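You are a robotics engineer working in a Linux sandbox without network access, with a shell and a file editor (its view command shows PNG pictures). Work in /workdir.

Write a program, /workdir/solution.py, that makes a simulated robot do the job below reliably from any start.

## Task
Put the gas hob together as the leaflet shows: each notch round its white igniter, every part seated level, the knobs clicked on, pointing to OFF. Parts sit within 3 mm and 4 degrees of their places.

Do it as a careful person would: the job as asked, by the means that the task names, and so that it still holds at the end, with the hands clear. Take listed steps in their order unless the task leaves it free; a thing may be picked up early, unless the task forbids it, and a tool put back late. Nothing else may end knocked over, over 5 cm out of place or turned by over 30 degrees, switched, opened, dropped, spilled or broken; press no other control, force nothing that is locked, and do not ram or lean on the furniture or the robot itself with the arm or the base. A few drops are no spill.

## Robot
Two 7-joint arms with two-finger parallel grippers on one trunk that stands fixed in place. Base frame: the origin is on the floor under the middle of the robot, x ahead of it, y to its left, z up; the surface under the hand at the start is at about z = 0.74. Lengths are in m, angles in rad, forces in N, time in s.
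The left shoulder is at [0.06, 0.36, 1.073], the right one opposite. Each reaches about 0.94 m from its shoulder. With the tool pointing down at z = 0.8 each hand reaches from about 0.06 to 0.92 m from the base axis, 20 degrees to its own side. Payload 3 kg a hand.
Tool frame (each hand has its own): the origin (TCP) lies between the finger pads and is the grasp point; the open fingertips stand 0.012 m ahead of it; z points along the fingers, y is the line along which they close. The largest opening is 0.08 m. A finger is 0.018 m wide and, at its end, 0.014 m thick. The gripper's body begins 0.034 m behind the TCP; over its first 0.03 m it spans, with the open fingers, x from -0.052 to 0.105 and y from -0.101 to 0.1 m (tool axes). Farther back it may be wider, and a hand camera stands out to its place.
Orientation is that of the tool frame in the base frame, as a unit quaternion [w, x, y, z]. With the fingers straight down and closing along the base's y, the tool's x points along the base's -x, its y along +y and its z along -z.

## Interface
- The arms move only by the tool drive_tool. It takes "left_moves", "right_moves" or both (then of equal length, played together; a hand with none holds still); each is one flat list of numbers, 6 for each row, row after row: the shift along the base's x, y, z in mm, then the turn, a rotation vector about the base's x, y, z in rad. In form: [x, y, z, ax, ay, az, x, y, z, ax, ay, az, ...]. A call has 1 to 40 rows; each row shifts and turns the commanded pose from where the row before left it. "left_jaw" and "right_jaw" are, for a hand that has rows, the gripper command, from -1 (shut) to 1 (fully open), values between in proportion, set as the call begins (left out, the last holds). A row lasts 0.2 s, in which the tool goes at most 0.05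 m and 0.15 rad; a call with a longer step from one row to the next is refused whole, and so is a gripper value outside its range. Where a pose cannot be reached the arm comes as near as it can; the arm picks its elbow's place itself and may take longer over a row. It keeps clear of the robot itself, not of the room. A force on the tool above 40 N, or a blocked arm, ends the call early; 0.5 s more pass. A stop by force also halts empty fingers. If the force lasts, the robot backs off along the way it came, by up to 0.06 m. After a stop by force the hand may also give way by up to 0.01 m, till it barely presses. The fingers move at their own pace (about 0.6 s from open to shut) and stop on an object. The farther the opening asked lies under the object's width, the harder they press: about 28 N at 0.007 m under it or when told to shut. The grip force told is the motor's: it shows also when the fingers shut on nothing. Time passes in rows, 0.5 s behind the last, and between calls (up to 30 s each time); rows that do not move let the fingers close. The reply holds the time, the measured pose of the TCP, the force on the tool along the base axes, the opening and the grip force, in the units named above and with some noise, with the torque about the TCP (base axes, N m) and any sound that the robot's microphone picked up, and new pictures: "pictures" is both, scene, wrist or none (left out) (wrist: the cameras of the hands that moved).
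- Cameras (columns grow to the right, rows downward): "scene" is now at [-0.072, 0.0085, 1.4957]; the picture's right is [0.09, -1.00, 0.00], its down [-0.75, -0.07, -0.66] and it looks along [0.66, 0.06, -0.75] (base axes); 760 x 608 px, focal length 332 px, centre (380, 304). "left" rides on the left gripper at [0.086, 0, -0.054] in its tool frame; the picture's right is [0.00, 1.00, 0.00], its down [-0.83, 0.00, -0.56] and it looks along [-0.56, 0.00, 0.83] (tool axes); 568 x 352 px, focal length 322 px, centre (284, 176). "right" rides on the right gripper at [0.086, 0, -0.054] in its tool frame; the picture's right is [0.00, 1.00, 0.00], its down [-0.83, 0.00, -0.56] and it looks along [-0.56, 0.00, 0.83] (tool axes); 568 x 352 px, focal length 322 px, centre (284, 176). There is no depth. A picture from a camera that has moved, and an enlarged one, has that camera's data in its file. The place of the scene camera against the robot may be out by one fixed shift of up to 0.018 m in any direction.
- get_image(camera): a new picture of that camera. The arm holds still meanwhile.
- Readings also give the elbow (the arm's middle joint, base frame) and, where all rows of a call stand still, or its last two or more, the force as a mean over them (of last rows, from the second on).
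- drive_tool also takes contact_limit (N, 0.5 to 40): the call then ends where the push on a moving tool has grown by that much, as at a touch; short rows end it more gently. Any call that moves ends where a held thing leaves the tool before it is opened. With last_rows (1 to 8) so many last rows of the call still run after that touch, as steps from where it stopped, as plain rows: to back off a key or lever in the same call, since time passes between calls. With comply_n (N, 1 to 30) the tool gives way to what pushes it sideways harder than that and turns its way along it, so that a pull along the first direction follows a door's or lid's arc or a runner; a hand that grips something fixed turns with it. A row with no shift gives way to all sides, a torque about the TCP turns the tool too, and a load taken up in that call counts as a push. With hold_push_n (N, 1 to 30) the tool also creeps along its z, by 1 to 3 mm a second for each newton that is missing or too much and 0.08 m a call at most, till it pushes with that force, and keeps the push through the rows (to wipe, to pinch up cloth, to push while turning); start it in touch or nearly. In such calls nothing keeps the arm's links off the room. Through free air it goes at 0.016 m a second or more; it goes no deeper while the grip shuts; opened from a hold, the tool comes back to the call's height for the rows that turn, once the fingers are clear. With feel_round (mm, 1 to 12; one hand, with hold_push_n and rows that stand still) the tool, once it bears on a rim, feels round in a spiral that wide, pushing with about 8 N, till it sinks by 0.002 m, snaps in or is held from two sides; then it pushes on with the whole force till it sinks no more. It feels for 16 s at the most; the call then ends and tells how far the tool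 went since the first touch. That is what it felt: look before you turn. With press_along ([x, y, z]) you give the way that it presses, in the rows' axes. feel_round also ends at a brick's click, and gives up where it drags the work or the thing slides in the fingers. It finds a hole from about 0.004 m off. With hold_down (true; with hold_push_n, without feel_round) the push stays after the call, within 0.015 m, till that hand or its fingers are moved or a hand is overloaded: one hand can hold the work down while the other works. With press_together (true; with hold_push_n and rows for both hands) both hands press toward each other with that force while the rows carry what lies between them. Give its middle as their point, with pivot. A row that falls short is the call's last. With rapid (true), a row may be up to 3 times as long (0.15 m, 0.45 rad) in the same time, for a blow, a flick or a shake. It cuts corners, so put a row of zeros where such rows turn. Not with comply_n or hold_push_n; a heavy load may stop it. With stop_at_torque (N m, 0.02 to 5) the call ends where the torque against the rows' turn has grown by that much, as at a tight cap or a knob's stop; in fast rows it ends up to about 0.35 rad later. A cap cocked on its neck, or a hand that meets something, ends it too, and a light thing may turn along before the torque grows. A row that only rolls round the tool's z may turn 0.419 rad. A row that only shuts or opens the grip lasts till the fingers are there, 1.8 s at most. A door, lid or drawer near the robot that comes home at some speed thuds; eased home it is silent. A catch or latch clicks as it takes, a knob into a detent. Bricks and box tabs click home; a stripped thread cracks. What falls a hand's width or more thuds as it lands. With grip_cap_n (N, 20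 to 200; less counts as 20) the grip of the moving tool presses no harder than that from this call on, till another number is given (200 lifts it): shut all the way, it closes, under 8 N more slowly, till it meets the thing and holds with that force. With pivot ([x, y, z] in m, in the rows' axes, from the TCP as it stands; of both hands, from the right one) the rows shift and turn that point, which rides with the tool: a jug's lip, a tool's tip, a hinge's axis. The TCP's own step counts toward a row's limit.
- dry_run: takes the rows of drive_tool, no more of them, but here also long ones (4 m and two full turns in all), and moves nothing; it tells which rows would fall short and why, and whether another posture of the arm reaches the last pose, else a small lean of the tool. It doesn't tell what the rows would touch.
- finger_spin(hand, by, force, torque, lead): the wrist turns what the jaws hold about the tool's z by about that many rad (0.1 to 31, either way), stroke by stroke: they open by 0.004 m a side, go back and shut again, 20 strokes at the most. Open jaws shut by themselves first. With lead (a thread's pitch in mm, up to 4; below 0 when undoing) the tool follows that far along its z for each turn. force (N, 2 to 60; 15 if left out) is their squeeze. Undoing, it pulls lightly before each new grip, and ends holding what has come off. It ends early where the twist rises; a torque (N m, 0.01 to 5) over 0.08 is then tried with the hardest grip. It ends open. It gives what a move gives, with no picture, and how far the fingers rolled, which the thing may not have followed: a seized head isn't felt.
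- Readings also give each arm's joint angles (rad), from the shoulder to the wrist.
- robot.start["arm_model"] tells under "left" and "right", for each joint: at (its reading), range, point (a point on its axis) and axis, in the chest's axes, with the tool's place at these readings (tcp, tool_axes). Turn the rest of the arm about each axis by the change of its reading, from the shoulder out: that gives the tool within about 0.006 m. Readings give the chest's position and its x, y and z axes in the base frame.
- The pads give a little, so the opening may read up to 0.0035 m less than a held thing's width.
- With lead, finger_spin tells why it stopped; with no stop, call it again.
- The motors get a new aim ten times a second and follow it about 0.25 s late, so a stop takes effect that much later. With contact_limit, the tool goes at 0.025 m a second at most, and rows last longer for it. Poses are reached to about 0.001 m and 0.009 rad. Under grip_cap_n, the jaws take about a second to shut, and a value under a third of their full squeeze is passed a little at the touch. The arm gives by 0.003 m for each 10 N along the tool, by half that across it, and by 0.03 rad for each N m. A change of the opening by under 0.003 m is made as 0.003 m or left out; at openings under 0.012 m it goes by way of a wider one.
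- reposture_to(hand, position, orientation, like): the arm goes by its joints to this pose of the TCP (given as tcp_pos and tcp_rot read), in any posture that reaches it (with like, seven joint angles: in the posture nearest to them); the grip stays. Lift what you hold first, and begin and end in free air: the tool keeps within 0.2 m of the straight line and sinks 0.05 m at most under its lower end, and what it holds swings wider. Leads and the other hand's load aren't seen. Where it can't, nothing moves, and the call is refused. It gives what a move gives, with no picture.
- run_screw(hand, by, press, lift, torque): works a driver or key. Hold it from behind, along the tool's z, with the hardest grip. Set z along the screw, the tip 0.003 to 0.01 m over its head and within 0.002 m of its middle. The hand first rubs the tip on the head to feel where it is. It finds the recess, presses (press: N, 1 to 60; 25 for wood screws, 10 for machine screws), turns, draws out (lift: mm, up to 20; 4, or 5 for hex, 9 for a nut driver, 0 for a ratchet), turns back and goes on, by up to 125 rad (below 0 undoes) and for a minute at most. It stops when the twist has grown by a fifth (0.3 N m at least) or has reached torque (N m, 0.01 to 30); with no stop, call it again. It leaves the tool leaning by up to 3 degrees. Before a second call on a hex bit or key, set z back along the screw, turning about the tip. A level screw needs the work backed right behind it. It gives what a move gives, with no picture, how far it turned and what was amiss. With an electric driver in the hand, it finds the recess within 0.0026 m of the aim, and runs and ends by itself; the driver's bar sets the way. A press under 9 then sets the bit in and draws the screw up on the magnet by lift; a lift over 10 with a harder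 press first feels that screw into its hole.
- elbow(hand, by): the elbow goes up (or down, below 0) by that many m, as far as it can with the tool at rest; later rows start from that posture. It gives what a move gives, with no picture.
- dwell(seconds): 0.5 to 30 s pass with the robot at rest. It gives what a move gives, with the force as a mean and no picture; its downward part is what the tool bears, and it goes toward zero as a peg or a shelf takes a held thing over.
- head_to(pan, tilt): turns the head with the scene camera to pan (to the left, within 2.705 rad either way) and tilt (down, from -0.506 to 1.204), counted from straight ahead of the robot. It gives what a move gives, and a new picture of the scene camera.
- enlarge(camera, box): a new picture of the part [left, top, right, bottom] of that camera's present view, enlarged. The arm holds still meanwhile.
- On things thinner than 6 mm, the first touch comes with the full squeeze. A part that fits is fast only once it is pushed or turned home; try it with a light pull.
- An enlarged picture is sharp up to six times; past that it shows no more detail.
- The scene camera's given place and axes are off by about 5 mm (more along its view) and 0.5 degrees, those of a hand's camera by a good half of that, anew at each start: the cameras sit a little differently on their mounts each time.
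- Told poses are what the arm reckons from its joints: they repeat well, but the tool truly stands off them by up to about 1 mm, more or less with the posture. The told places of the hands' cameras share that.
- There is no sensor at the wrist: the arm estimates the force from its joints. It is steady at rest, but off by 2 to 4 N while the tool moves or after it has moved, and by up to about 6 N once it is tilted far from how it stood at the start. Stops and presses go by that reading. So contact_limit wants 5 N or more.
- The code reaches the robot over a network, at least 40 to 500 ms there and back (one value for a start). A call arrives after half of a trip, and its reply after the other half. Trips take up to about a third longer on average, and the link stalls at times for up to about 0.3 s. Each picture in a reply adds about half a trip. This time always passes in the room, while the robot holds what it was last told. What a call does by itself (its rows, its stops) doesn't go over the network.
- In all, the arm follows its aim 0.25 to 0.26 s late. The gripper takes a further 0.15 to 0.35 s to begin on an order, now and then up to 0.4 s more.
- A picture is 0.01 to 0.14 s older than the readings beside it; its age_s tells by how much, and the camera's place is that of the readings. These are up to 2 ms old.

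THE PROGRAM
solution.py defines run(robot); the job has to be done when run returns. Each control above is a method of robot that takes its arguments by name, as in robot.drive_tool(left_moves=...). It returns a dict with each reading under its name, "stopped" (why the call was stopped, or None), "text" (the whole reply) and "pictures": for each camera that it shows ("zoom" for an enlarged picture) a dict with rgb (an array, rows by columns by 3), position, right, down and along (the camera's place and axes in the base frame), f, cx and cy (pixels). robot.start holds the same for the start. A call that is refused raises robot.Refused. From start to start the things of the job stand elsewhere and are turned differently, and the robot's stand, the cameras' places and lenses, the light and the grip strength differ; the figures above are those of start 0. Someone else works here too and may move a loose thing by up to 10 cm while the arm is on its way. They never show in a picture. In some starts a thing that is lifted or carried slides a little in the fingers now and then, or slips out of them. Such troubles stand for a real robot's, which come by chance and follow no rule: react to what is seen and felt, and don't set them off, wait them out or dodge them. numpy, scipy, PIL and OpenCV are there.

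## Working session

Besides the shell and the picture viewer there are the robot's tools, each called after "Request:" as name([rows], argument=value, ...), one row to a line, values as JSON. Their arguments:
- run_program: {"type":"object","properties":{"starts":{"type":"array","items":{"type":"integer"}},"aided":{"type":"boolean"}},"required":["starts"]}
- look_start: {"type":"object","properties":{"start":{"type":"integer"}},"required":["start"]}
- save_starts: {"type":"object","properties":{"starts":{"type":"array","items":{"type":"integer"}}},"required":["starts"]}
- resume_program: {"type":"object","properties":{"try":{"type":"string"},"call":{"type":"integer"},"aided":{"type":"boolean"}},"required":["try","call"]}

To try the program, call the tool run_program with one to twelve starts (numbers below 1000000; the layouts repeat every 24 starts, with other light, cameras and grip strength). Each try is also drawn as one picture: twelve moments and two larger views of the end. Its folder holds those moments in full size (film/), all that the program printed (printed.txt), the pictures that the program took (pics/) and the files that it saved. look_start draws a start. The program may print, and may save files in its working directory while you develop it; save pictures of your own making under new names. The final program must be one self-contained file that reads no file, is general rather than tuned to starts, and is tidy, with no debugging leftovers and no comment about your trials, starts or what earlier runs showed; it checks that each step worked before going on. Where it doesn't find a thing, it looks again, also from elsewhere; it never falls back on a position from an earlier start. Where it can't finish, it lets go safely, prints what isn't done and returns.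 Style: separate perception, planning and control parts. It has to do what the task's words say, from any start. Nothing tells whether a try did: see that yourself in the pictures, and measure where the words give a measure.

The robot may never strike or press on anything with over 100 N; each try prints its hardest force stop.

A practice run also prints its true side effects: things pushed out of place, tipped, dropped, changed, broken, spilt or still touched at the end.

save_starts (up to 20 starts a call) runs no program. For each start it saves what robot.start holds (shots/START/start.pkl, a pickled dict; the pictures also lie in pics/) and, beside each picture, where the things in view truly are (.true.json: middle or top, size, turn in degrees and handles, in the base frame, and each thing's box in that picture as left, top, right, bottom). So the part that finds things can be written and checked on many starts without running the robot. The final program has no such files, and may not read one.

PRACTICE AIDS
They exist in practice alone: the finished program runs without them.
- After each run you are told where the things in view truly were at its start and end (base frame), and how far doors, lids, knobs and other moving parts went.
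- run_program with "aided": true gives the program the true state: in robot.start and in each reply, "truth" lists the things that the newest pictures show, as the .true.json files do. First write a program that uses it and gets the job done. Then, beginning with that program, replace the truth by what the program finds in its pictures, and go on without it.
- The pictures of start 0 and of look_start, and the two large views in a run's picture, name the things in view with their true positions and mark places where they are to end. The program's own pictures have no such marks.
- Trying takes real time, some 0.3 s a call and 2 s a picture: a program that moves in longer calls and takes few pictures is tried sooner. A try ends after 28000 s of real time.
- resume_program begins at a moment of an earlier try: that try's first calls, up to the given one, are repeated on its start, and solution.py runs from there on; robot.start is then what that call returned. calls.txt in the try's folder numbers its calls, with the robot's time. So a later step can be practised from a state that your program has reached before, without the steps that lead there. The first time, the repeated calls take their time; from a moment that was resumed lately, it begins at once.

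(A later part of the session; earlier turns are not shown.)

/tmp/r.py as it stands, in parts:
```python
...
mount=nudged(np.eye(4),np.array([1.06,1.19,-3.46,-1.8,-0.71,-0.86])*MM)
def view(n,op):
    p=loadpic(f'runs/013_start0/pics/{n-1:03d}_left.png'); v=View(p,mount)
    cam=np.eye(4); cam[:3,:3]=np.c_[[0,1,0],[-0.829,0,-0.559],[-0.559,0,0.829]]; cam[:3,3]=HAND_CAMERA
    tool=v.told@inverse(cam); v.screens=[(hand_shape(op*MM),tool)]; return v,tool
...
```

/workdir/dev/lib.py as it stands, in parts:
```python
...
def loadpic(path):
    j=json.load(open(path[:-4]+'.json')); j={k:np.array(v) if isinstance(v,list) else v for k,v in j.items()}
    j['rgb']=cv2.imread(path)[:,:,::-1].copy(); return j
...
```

View /tmp/m.png

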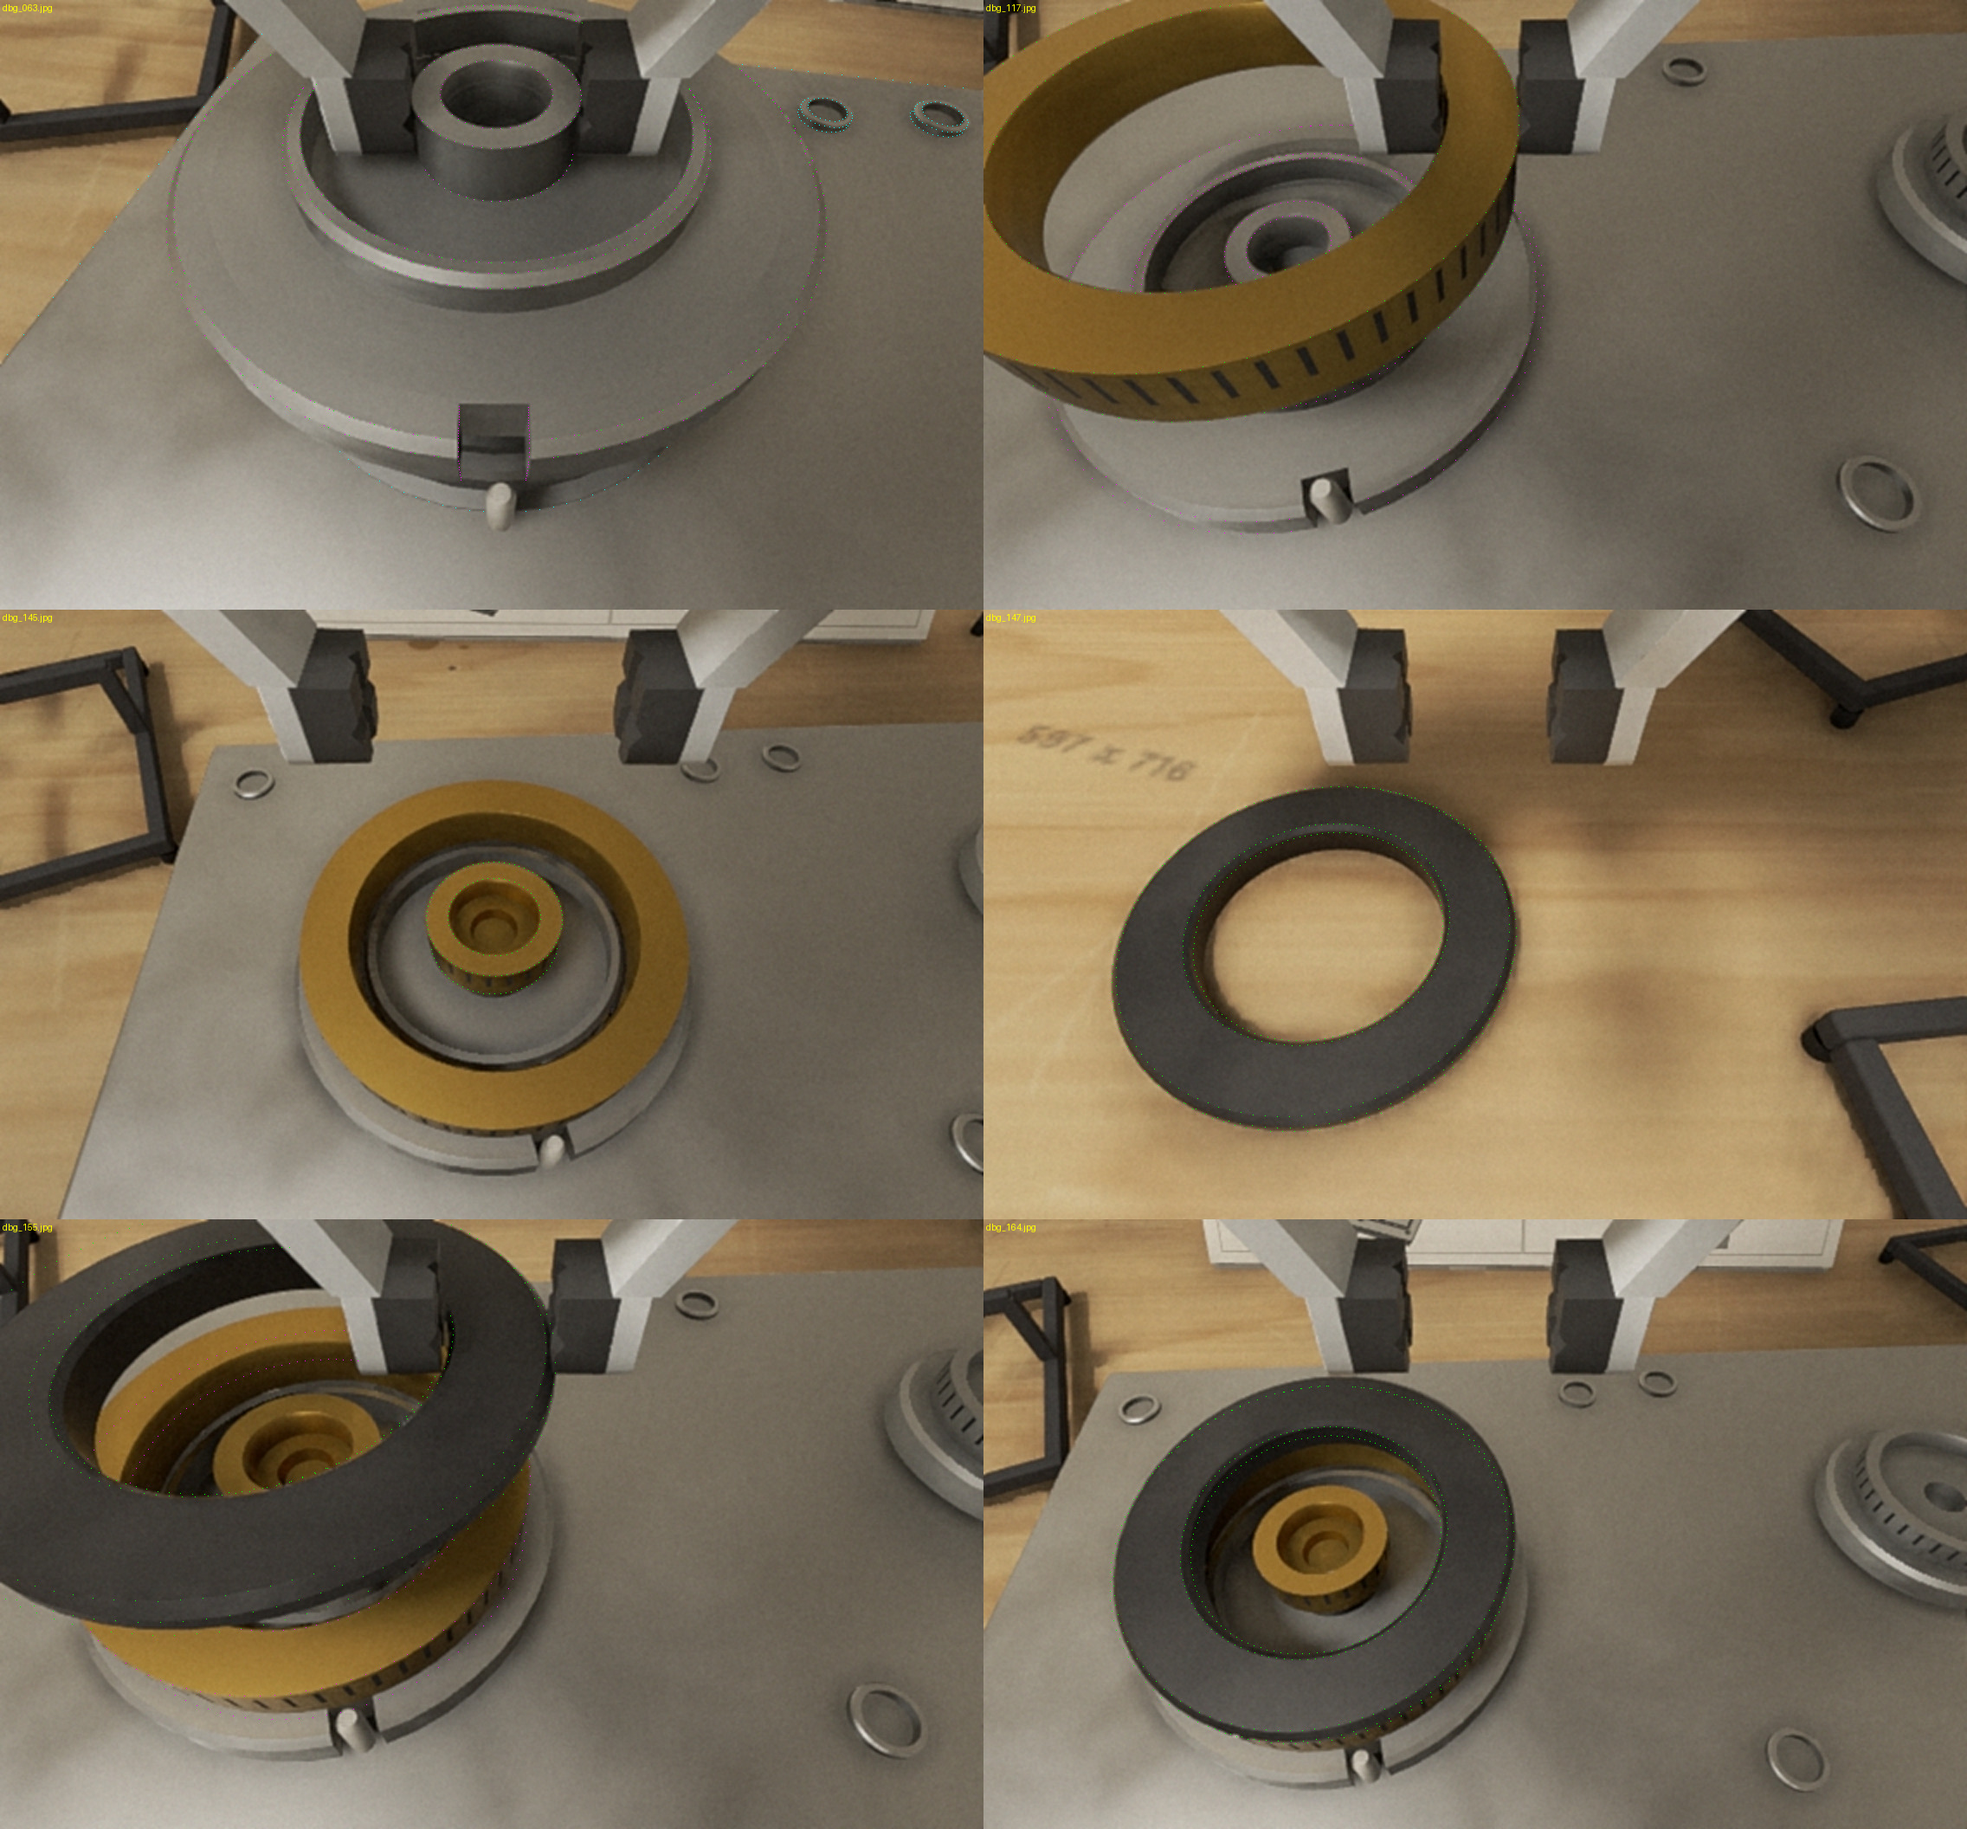

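```bash
cd /workdir && rm /tmp/m.png; python3 - <<'E'
s=open('/tmp/r.py').read()
s=s.replace("def view(n,op):\n    p=loadpic(f'runs/013_start0/pics/{n-1:03d}_left.png')","D=[int(f[-7:-4]) for f in sorted(glob.glob('runs/013_start0/dbg_*'))][::-1]; Q=sorted(glob.glob('runs/013_start0/pics/*t.png'))[::-1]\ndef view(n,op):\n    p=loadpic(Q[D.index(n)])")
open('/tmp/r.py','w').write(s)
E
python3 /tmp/r.py
```

```text
['156_left.json', '165_left.json', '175_left.json', '177_left.json', '186_left.json', '196_left.json']
brass flame ring (2, 1.5, 3, 0) 0.77 [ 0.18 -0.23 -3.08 -0.7   0.75  0.  ] 0.03s
brass flame ring (1.5, 1.5, 2, 0) 0.77 [ 0.18 -0.22 -3.08 -0.7   0.75  0.  ] 0.03s
brass flame ring (3, 3, 4, 0) 0.58 [-0.17  0.76  0.16  2.6  -1.23 -0.  ] 0.03s
0.7062 0.2018 0.7827 yaw -0.00 tilt 0.09 0.5156345511440357
black ring cap (2, 1.5, 3, 0) 0.50 [ 0.12 -0.4  -5.78 -1.69  1.25  0.  ] 0.04s
black ring cap (1.5, 1.5, 2, 0) 0.50 [ 0.12 -0.4  -5.77 -1.69  1.26  0.  ] 0.04s
black ring cap (3, 3, 4, 0) 0.50 [ 0.13 -0.39 -5.8  -1.71  1.26  0.01] 0.05s
72 0.7060 0.2019 0.7824 yaw 0.00 tilt 0.07 0.5831934530140728
72 0.7049 0.2016 0.7807 yaw 0.02 tilt 0.06 0.5525082246281291
145 0.7056 0.2021 0.7830 yaw -0.00 tilt 0.14 0.4005060498261491
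145 0.7050 0.2019 0.7808 yaw -0.09 tilt 0.07 0.5058528308261946
```

```bash
cd /workdir && ls && wc -l src/*.py dev/*.py
```

```text
dev
pics
runs
shots
solution.py
src
start0
   84 src/0_head.py
  347 src/1_kit.py
  375 src/2_perception.py
  262 src/3_planning.py
  137 src/4_control.py
  224 src/5_job.py
   52 dev/ba0.py
   39 dev/base.py
    4 dev/build.py
   22 dev/geo.py
   47 dev/lib.py
    9 dev/mont.py
   35 dev/plan_test.py
   45 dev/rz.py
   49 dev/tail.py
 1731 total
```

```bash
cd /workdir && cat src/0_head.py src/1_kit.py
```

```text
"""Puts a three-burner gas hob together in the order of its leaflet.

The file has five parts: the shapes of the kit and of the hand, perception,
planning, control, and the job that ties them together. Lengths are in metres
unless a name or a comment says millimetres; poses are 4 x 4 matrices.
"""
from dataclasses import dataclass
from functools import lru_cache

import cv2
import numpy as np
from scipy import ndimage
from scipy.optimize import least_squares
from scipy.spatial.transform import Rotation
from scipy.stats import qmc

MM = 0.001
DEG = np.pi / 180
FULL, QUARTER = 360 * DEG, 90 * DEG
UP = np.array([0.0, 0.0, 1.0])


def shift(x=0.0, y=0.0, z=0.0):
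    pose = np.eye(4)
    pose[:3, 3] = x, y, z
    return pose


def turn(x=0.0, y=0.0, z=0.0):
    pose = np.eye(4)
    pose[:3, :3] = Rotation.from_rotvec([x, y, z]).as_matrix()
    return pose


def inverse(pose):
    return np.linalg.inv(pose)


def apply(pose, points):
    return np.asarray(points) @ pose[:3, :3].T + pose[:3, 3]


def nudged(pose, step):
    """The pose shifted by step[:3] and turned about its origin by step[3:], in base axes."""
    result = turn(*step[3:]) @ pose
    result[:3, 3] = pose[:3, 3] + step[:3]
    return result


def difference(goal, pose):
    """The step that nudges pose onto goal."""
    rotation = Rotation.from_matrix(goal[:3, :3] @ pose[:3, :3].T)
    return np.r_[goal[:3, 3] - pose[:3, 3], rotation.as_rotvec()]


def yaw_of(pose):
    return np.arctan2(pose[1, 0] - pose[0, 1], pose[0, 0] + pose[1, 1])


def tilt_of(pose):
    return np.arccos(np.clip(pose[2, 2], -1, 1))


def levelled(pose):
    return shift(*pose[:3, 3]) @ turn(z=yaw_of(pose))


def distance(a, b):
    """How far apart two poses are, seen from above."""
    return np.hypot(*(a[:2, 3] - b[:2, 3]))


def unit(vectors):
    return vectors / (np.linalg.norm(vectors, axis=-1, keepdims=True) + 1e-12)


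def dot(a, b):
    return (a * b).sum(-1, keepdims=True)


def wrapped(angle, period=FULL):
    return (angle + period / 2) % period - period / 2


# ---------------------------------------------------------------------------
# Shapes of the kit and of the hand
# ---------------------------------------------------------------------------

class Shape:
    """Solids (boxes and turned bodies) and the edges that show on them; built in mm."""

    def __init__(self):
        self.points = np.zeros((0, 3))
        self.tangents = np.zeros((0, 3))
        self.boxes = []
        self.lathes = []

    def add_edges(self, points, tangents):
        self.points = np.r_[self.points, points * MM]
        self.tangents = np.r_[self.tangents, tangents]
        return self

    def circles(self, *circles, at=(0, 0), gap=0):
        """Circles (radius, height), each broken by a gap of that width on its -x side."""
        for radius, height in circles:
            count = int(np.clip(4 * radius, 20, 120))
            angle = (np.arange(count) + 0.5) * 2 * np.pi / count
            cos, sin = np.cos(angle), np.sin(angle)
            keep = (cos > 0) | (abs(radius * sin) >= gap / 2)
            points = np.c_[at[0] + radius * cos, at[1] + radius * sin, np.full(count, height)]
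            self.add_edges(points[keep], np.c_[-sin, cos, 0 * cos][keep])
        return self

    def line(self, start, end, spacing=2.5):
        start, span = np.array(start, float), np.subtract(end, start)
        length = np.linalg.norm(span)
        count = max(2, round(length / spacing))
        share = (np.arange(count)[:, None] + 0.5) / count
        return self.add_edges(start + share * span, np.tile(span / length, (count, 1)))

    def box(self, low, high):
        self.boxes.append((np.array(low) * MM, np.array(high) * MM, np.eye(4)))
        return self

    def lathe(self, top, bottom=None, at=(0, 0)):
        """A turned body between two outlines of (radius, height), listed from the axis out."""
        top = np.array(top, float) * MM
        bottom = top[[0, -1]] * [1, 0] if bottom is None else np.array(bottom, float) * MM
        self.lathes.append((np.array(at) * MM, top.T, bottom.T))
        return self

    def repeated(self, yaws):
        """The edges and boxes of this shape, once at each of the turns."""
        shape, turns = Shape(), [turn(z=yaw) for yaw in yaws]
        shape.points = np.concatenate([apply(t, self.points) for t in turns])
        shape.tangents = np.concatenate([apply(t, self.tangents) for t in turns])
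        shape.boxes = [(low, high, t @ frame) for t in turns for low, high, frame in self.boxes]
        return shape

    def marked(self, mark):
        """This shape with the edges of another added."""
        shape = Shape().add_edges(self.points / MM, self.tangents)
        shape.boxes, shape.lathes = self.boxes, self.lathes
        return shape.add_edges(mark.points / MM, mark.tangents)

    @property
    def radius(self):
        return np.hypot(*self.points[:, :2].T).max()

    @property
    def height(self):
        return self.points[:, 2].max()

    def top(self, points):
        """The height of the solids over points of the xy plane; -inf where there is none."""
        top = np.full(points.shape[:-1], -np.inf)
        for low, high, frame in self.boxes:
            local = points @ frame[:2, :2]
            inside = ((local >= low[:2]) & (local <= high[:2])).all(-1)
            top[inside] = np.maximum(top[inside], high[2])
        for at, outline, _ in self.lathes:
            r = np.hypot(points[..., 0] - at[0], points[..., 1] - at[1])
            top = np.maximum(top, np.interp(r, *outline, left=-np.inf, right=-np.inf))
        return top

    def hides(self, points, eye):
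        """Which of the points lie behind a solid as seen from the eye."""
        rays = eye - points
        length = np.linalg.norm(rays, axis=1)
        rays /= length[:, None]
        rays[abs(rays) < 1e-9] = 1e-9
        hidden = np.zeros(len(points), bool)
        for low, high, frame in self.boxes:
            origin, way = points @ frame[:3, :3], rays @ frame[:3, :3] + 1e-12
            a, b = (low + 0.3 * MM - origin) / way, (high - 0.3 * MM - origin) / way
            enter, leave = np.minimum(a, b).max(1), np.maximum(a, b).min(1)
            hidden |= (leave > np.maximum(enter, 0.5 * MM)) & (enter < length)
        for at, top, bottom in self.lathes:
            a = (bottom[1].min() - points[:, 2]) / rays[:, 2]
            b = (top[1].max() - points[:, 2]) / rays[:, 2]
            enter = np.maximum(np.minimum(a, b), 0.7 * MM)
            leave = np.minimum(np.maximum(a, b), length)
            entry = points[:, :2] + enter[:, None] * rays[:, :2] - at
            near = (leave > enter) & (np.hypot(*entry.T) < top[0, -1] + leave - enter)
            march = enter[near, None] + (leave - enter)[near, None] * np.linspace(0, 1, 20) ** 1.5
            probe = points[near, None] + march[..., None] * rays[near, None]
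            r, z = np.hypot(probe[..., 0] - at[0], probe[..., 1] - at[1]), probe[..., 2]
            hidden[near] |= ((z < np.interp(r, *top, left=-1, right=-1) - 0.1 * MM)
                             & (z > np.interp(r, *bottom))).any(1)
        return hidden


TABLE_GUESS = 0.74
WORKTOP = (0.25, -0.8), (1.15, 1.0)
NOTCH = 9.6
PLATE = (208, 218.5, 40)
SEATS = {"wok": (85, 100, 62, 96), "large": (105, -115, 38, 81), "small": (-95, -115, 31, 81)}
SPINDLES = [(-150, 170), (-150, 100), (-150, 30)]
IGNITER_TURN = 11.3 * DEG


def wok_base_shape():
    return (Shape().circles((62, 10.4), (60, 12), gap=NOTCH + 2)
            .circles((39, 18.3), (37.5, 20), (35.5, 20), (15, 24), (10, 24), (15, 12))
            .lathe([(0, 12), (60, 12), (62, 10.4)])
            .lathe([(35.5, 20), (37.5, 20), (39, 18.3)], [(35.5, 12), (39, 12)])
            .lathe([(9, 23), (10, 24), (15, 24)], [(9, 12), (15, 12)]))


def crown_shape(r):
    return (Shape().circles((r, 8.4), (r - 2, 10), gap=NOTCH + 2)
            .circles((r - 8, 20), (r - 12, 20), (7, 13))
            .lathe([(0, 13), (r - 13, 13), (r - 13, 19), (r - 12, 20), (r - 8, 20),
                    (r - 8, 10), (r - 2, 10), (r, 8.4)]))


def notch_shape(radius, height):
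    """The sides of the rim notch that takes the igniter; it opens towards -x."""
    shape, half = Shape(), NOTCH / 2
    mouth = -np.sqrt(radius ** 2 - half ** 2)
    for y in (-half, half):
        shape.line((7.3 - radius, y, height), (mouth + 2, y, height), 0.4)
        shape.line((mouth + 2, y, height), (mouth, y, height - 1.6), 0.7)
        shape.line((mouth, y, 0.5), (mouth, y, height - 2), 1.2)
    return shape


def flame_ring_shape():
    return (Shape().circles((54, 16), (54, 0), (41, 16))
            .lathe([(40, 15), (41, 16), (54, 16)]))


def inner_crown_shape():
    return (Shape().circles((19, 19), (19, 8), (13, 19))
            .lathe([(0, 13), (12, 13), (12, 18), (13, 19), (19, 19)], [(0, 8), (19, 8)]))


def ring_cap_shape():
    return (Shape().circles((56, 9), (56, 5), (54, 11), (37, 11), (35, 9))
            .lathe([(35, 9), (37, 11), (54, 11), (56, 9)], [(35, 0), (40, 0), (40, 5), (56, 5)]))


def cap_shape(r):
    return (Shape().circles((r, 9), (r, 5))
            .lathe([(0, 12), (r / 2, 11.3), (r - 2, 9.7), (r, 9)], [(0, 5), (r, 5)]))


def bezel_shape():
    return (Shape().circles((23, 0), (23, 7), (22.2, 8), (9.25, 8))
            .lathe([(9.25, 8), (22.2, 8), (23, 7)]))


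def knob_shape():
    return (Shape().circles((19, 0), (17.4, 20.5), (16, 22.5))
            .lathe([(0, 22.5), (16, 22.5), (17.4, 20.5), (19, 0)]))


def pointer_shape():
    """The white line on a knob; it points towards +x."""
    shape = Shape()
    for y in (-1.4, 1.4):
        shape.line((2, y, 22.8), (16.5, y, 22.8), 0.7)
    return shape


def support_shape(half, tip):
    """A square frame on four feet, with an arm that reaches in from each side."""
    shape, outer, inner = Shape(), half + 3.8, half - 3.8
    for x in (outer, inner):
        for z in (9.5, 17):
            shape.line((x, -x, z), (x, x, z), 4)
    for y in (-3.35, 3.35):
        shape.line((tip, y, 55), (half + 3, y, 55))
        shape.line((tip, y, 48), (inner, y, 48))
        shape.line((half + 3, y, 17), (half + 3, y, 55))
        shape.line((inner, y, 17), (inner, y, 48))
    shape.line((tip, -3.35, 55), (tip, 3.35, 55), 1.5)
    shape.box((inner, -outer, 9.5), (outer, outer, 17))
    shape.box((tip, -3.35, 48), (half + 3, 3.35, 55))
    shape.box((inner, -3.35, 16), (half + 3, 3.35, 49))
    shape.box((half - 5, half - 5, 0), (half + 5, half + 5, 10))
    return shape.repeated(QUARTER * np.arange(4))


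def coffee_ring_shape():
    """The slots on its underside lie along x and y."""
    return Shape().circles((40.6, 12), (36, 12)).lathe([(36, 12), (40.6, 12), (41, 11.4)])


def spoke_shape():
    """The spokes of the coffee ring, halfway between its slots."""
    shape = Shape()
    for y in (-1.8, 1.8):
        shape.line(*apply(turn(z=45 * DEG), [(11.2, y, 12), (36, y, 12)]), 1.5)
    return shape.repeated(QUARTER * np.arange(4))


def hob_shape():
    """The hob, with its origin in the middle of the plate's top and the knobs towards -x."""
    shape, (x, y, depth) = Shape(), PLATE
    for sign in (-1, 1):
        shape.line((sign * x, -y, 0), (sign * x, y, 0), 6)
        shape.line((-x, sign * y, 0), (x, sign * y, 0), 6)
    shape.box((-x, -y, -depth), (x, y, 0))
    for x, y, r, half in SEATS.values():
        shape.circles((r - 4.75, 0), (r - 9, 8.1), (r - 10.4, 9.6), (r - 14, 9.6),
                      (r - 17.9, 2.9), at=(x, y))
        shape.lathe([(0, 2.9), (r - 17.9, 2.9), (r - 14, 9.6), (r - 10.4, 9.6), (r - 9, 8.1),
                     (r - 4.75, 0)], at=(x, y))
        shape.lathe([(0, 18.3), (2.5, 18.3)], at=(x - (r - 3.5) * np.cos(IGNITER_TURN),
                                                  y - (r - 3.5) * np.sin(IGNITER_TURN)))
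        for at in [(x + dx, y + dy) for dx in (-half, half) for dy in (-half, half)]:
            shape.circles((6.4, 3), (8.4, 2), (8.4, 0), at=at)
            shape.lathe([(6.4, 3), (7.5, 3), (8.4, 2)], at=at)
    for x, y in SPINDLES:
        shape.circles((8.3, 0), (8.3, 5.4), (6.9, 6.9), (2.8, 20.6), at=(x, y))
        shape.circles((2.9, 0), at=(x + 31, y))
        shape.lathe([(0, 21.6), (2.8, 20.6), (3, 6.9), (6.9, 6.9), (8.3, 5.4)], at=(x, y))
    return shape


def leaflet_shape():
    """The leaflet on its folded stand, with its origin in the middle of its lower edge."""
    shape, corners = Shape(), [(0, 211, 0), (0, -211, 0), (148, -211, 263), (148, 211, 263)]
    for k in range(4):
        shape.line(corners[k - 1], corners[k], 8)
    for x in range(0, 148, 15):
        shape.box((x + 1, -211, 0), (300 - x, 211, (x + 15) * 263 / 148))
    return shape


def hand_shape(opening):
    """The fingers and the gripper's body in the tool frame, as they block the view."""
    shape, half = Shape().box((-22, -102, -100), (22, 102, -34)), opening / MM / 2
    for side in (-1, 1):
        for width, thickness, back, front in ((9.7, 15, -8, 12.7), (11, 20, -18, -6),
                                              (12, 27, -35, -16)):
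            near, far = sorted((side * (half - 0.5), side * (half + thickness)))
            shape.box((-width, near, back), (width, far, front))
    return shape


HOB, LEAFLET = hob_shape(), leaflet_shape()


@dataclass(frozen=True, eq=False)
class Grip:
    """How a kind of part is held; lengths in mm."""
    width: float            # the opening that holds it
    free: float             # the opening that clears it; less than width where the fingers spread
    tips: float             # the height of the fingertips over its foot
    offset: float = 0       # from its axis to the TCP, along the closing line
    step: float = 15 * DEG  # between the ways round the axis that it can be taken
    lean: float = 45 * DEG  # the most that the tool may lean about the closing line


@dataclass(frozen=True, eq=False)
class Kind:
    name: str
    shape: Shape
    tone: str               # black, grey, brass or mirror
    face: tuple             # radius and height (mm) where that tone shows
    grip: Grip
    period: float = 0       # the turn after which it looks the same; 0 for any
    mark: Shape = None      # what shows the turn of a round part

    @property
    def square(self):
        return bool(self.period) and self.mark is None


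WOK_BASE = Kind("wok burner base", wok_base_shape(), "grey", (48, 12),
                Grip(30, 36, 15, lean=0), FULL, notch_shape(62, 12))
LARGE_CROWN = Kind("large burner crown", crown_shape(38), "grey", (28, 20),
                   Grip(60, 72, 12.5), FULL, notch_shape(38, 10))
SMALL_CROWN = Kind("small burner crown", crown_shape(31), "grey", (21, 20),
                   Grip(46, 58, 12.5), FULL, notch_shape(31, 10))
FLAME_RING = Kind("brass flame ring", flame_ring_shape(), "brass", (47.5, 16),
                  Grip(14, 24, 9.5, offset=47))
INNER_CROWN = Kind("brass inner crown", inner_crown_shape(), "brass", (16, 19), Grip(38, 46, 9))
RING_CAP = Kind("black ring cap", ring_cap_shape(), "black", (45.5, 11),
                Grip(22, 26, 4, offset=45, lean=15 * DEG))
WOK_CAP = Kind("wok burner cap", cap_shape(21), "black", (14, 11), Grip(42, 52, 4.5))
LARGE_CAP = Kind("large burner cap", cap_shape(34), "black", (26, 10.5), Grip(68, 80, 2.5))
SMALL_CAP = Kind("small burner cap", cap_shape(27), "black", (20, 10.5), Grip(54, 66, 2.5))
BEZEL = Kind("knob bezel", bezel_shape(), "mirror", (16, 8), Grip(46, 55, 2.5))
KNOB = Kind("control knob", knob_shape(), "black", (10, 22.5),
            Grip(36.5, 47, 8, lean=20 * DEG), FULL, pointer_shape())
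LARGE_SUPPORT = Kind("large pan support", support_shape(96, 29.7), "black", (60, 55),
                     Grip(33.8, 22, 48, step=QUARTER, lean=30 * DEG), QUARTER)
SMALL_SUPPORT = Kind("small pan support", support_shape(81, 20), "black", (50, 55),
                     Grip(13.8, 4, 48, step=QUARTER, lean=30 * DEG), QUARTER)
COFFEE_RING = Kind("coffee pot ring", coffee_ring_shape(), "mirror", (38.3, 12),
                   Grip(5.5, 16, 5.5, offset=38.3, step=QUARTER, lean=15 * DEG),
                   QUARTER, spoke_shape())


@dataclass(frozen=True, eq=False)
class Place:
    """Where a part belongs: its pose on the hob, and the place of the part that locates it."""
    name: str
    kind: Kind
    pose: np.ndarray
    base: "Place" = None


def leaflet_steps():
    """The places, in the order in which the leaflet fills them."""
    def on_hob(name, kind, at, height, yaw=0.0):
        return Place(name, kind, shift(at[0] * MM, at[1] * MM, height * MM) @ turn(z=yaw))

    def on(base, kind, height):
        return Place(kind.name, kind, base.pose @ shift(z=height * MM), base)

    wok, large, small = [on_hob(kind.name, kind, SEATS[seat], 2, IGNITER_TURN) for seat, kind
                         in zip(SEATS, (WOK_BASE, LARGE_CROWN, SMALL_CROWN))]
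    ring, inner = on(wok, FLAME_RING, 12), on(wok, INNER_CROWN, 16)
    caps = [on(ring, RING_CAP, 11), on(inner, WOK_CAP, 14),
            on(large, LARGE_CAP, 15), on(small, SMALL_CAP, 15)]
    sides = list(zip(("left", "middle", "right"), SPINDLES))
    bezels = [on_hob(f"{side} bezel", BEZEL, at, 0) for side, at in sides]
    knobs = [on_hob(f"{side} knob", KNOB, at, 8) for side, at in sides]
    supports = [on_hob(f"pan support of the {seat} burner", kind, SEATS[seat], 0) for seat, kind
                in zip(SEATS, (LARGE_SUPPORT, SMALL_SUPPORT, SMALL_SUPPORT))]
    return [wok, large, small, ring, inner, *caps, *bezels, *knobs, *supports,
            on(supports[-1], COFFEE_RING, 52)]


PLACES = leaflet_steps()
```

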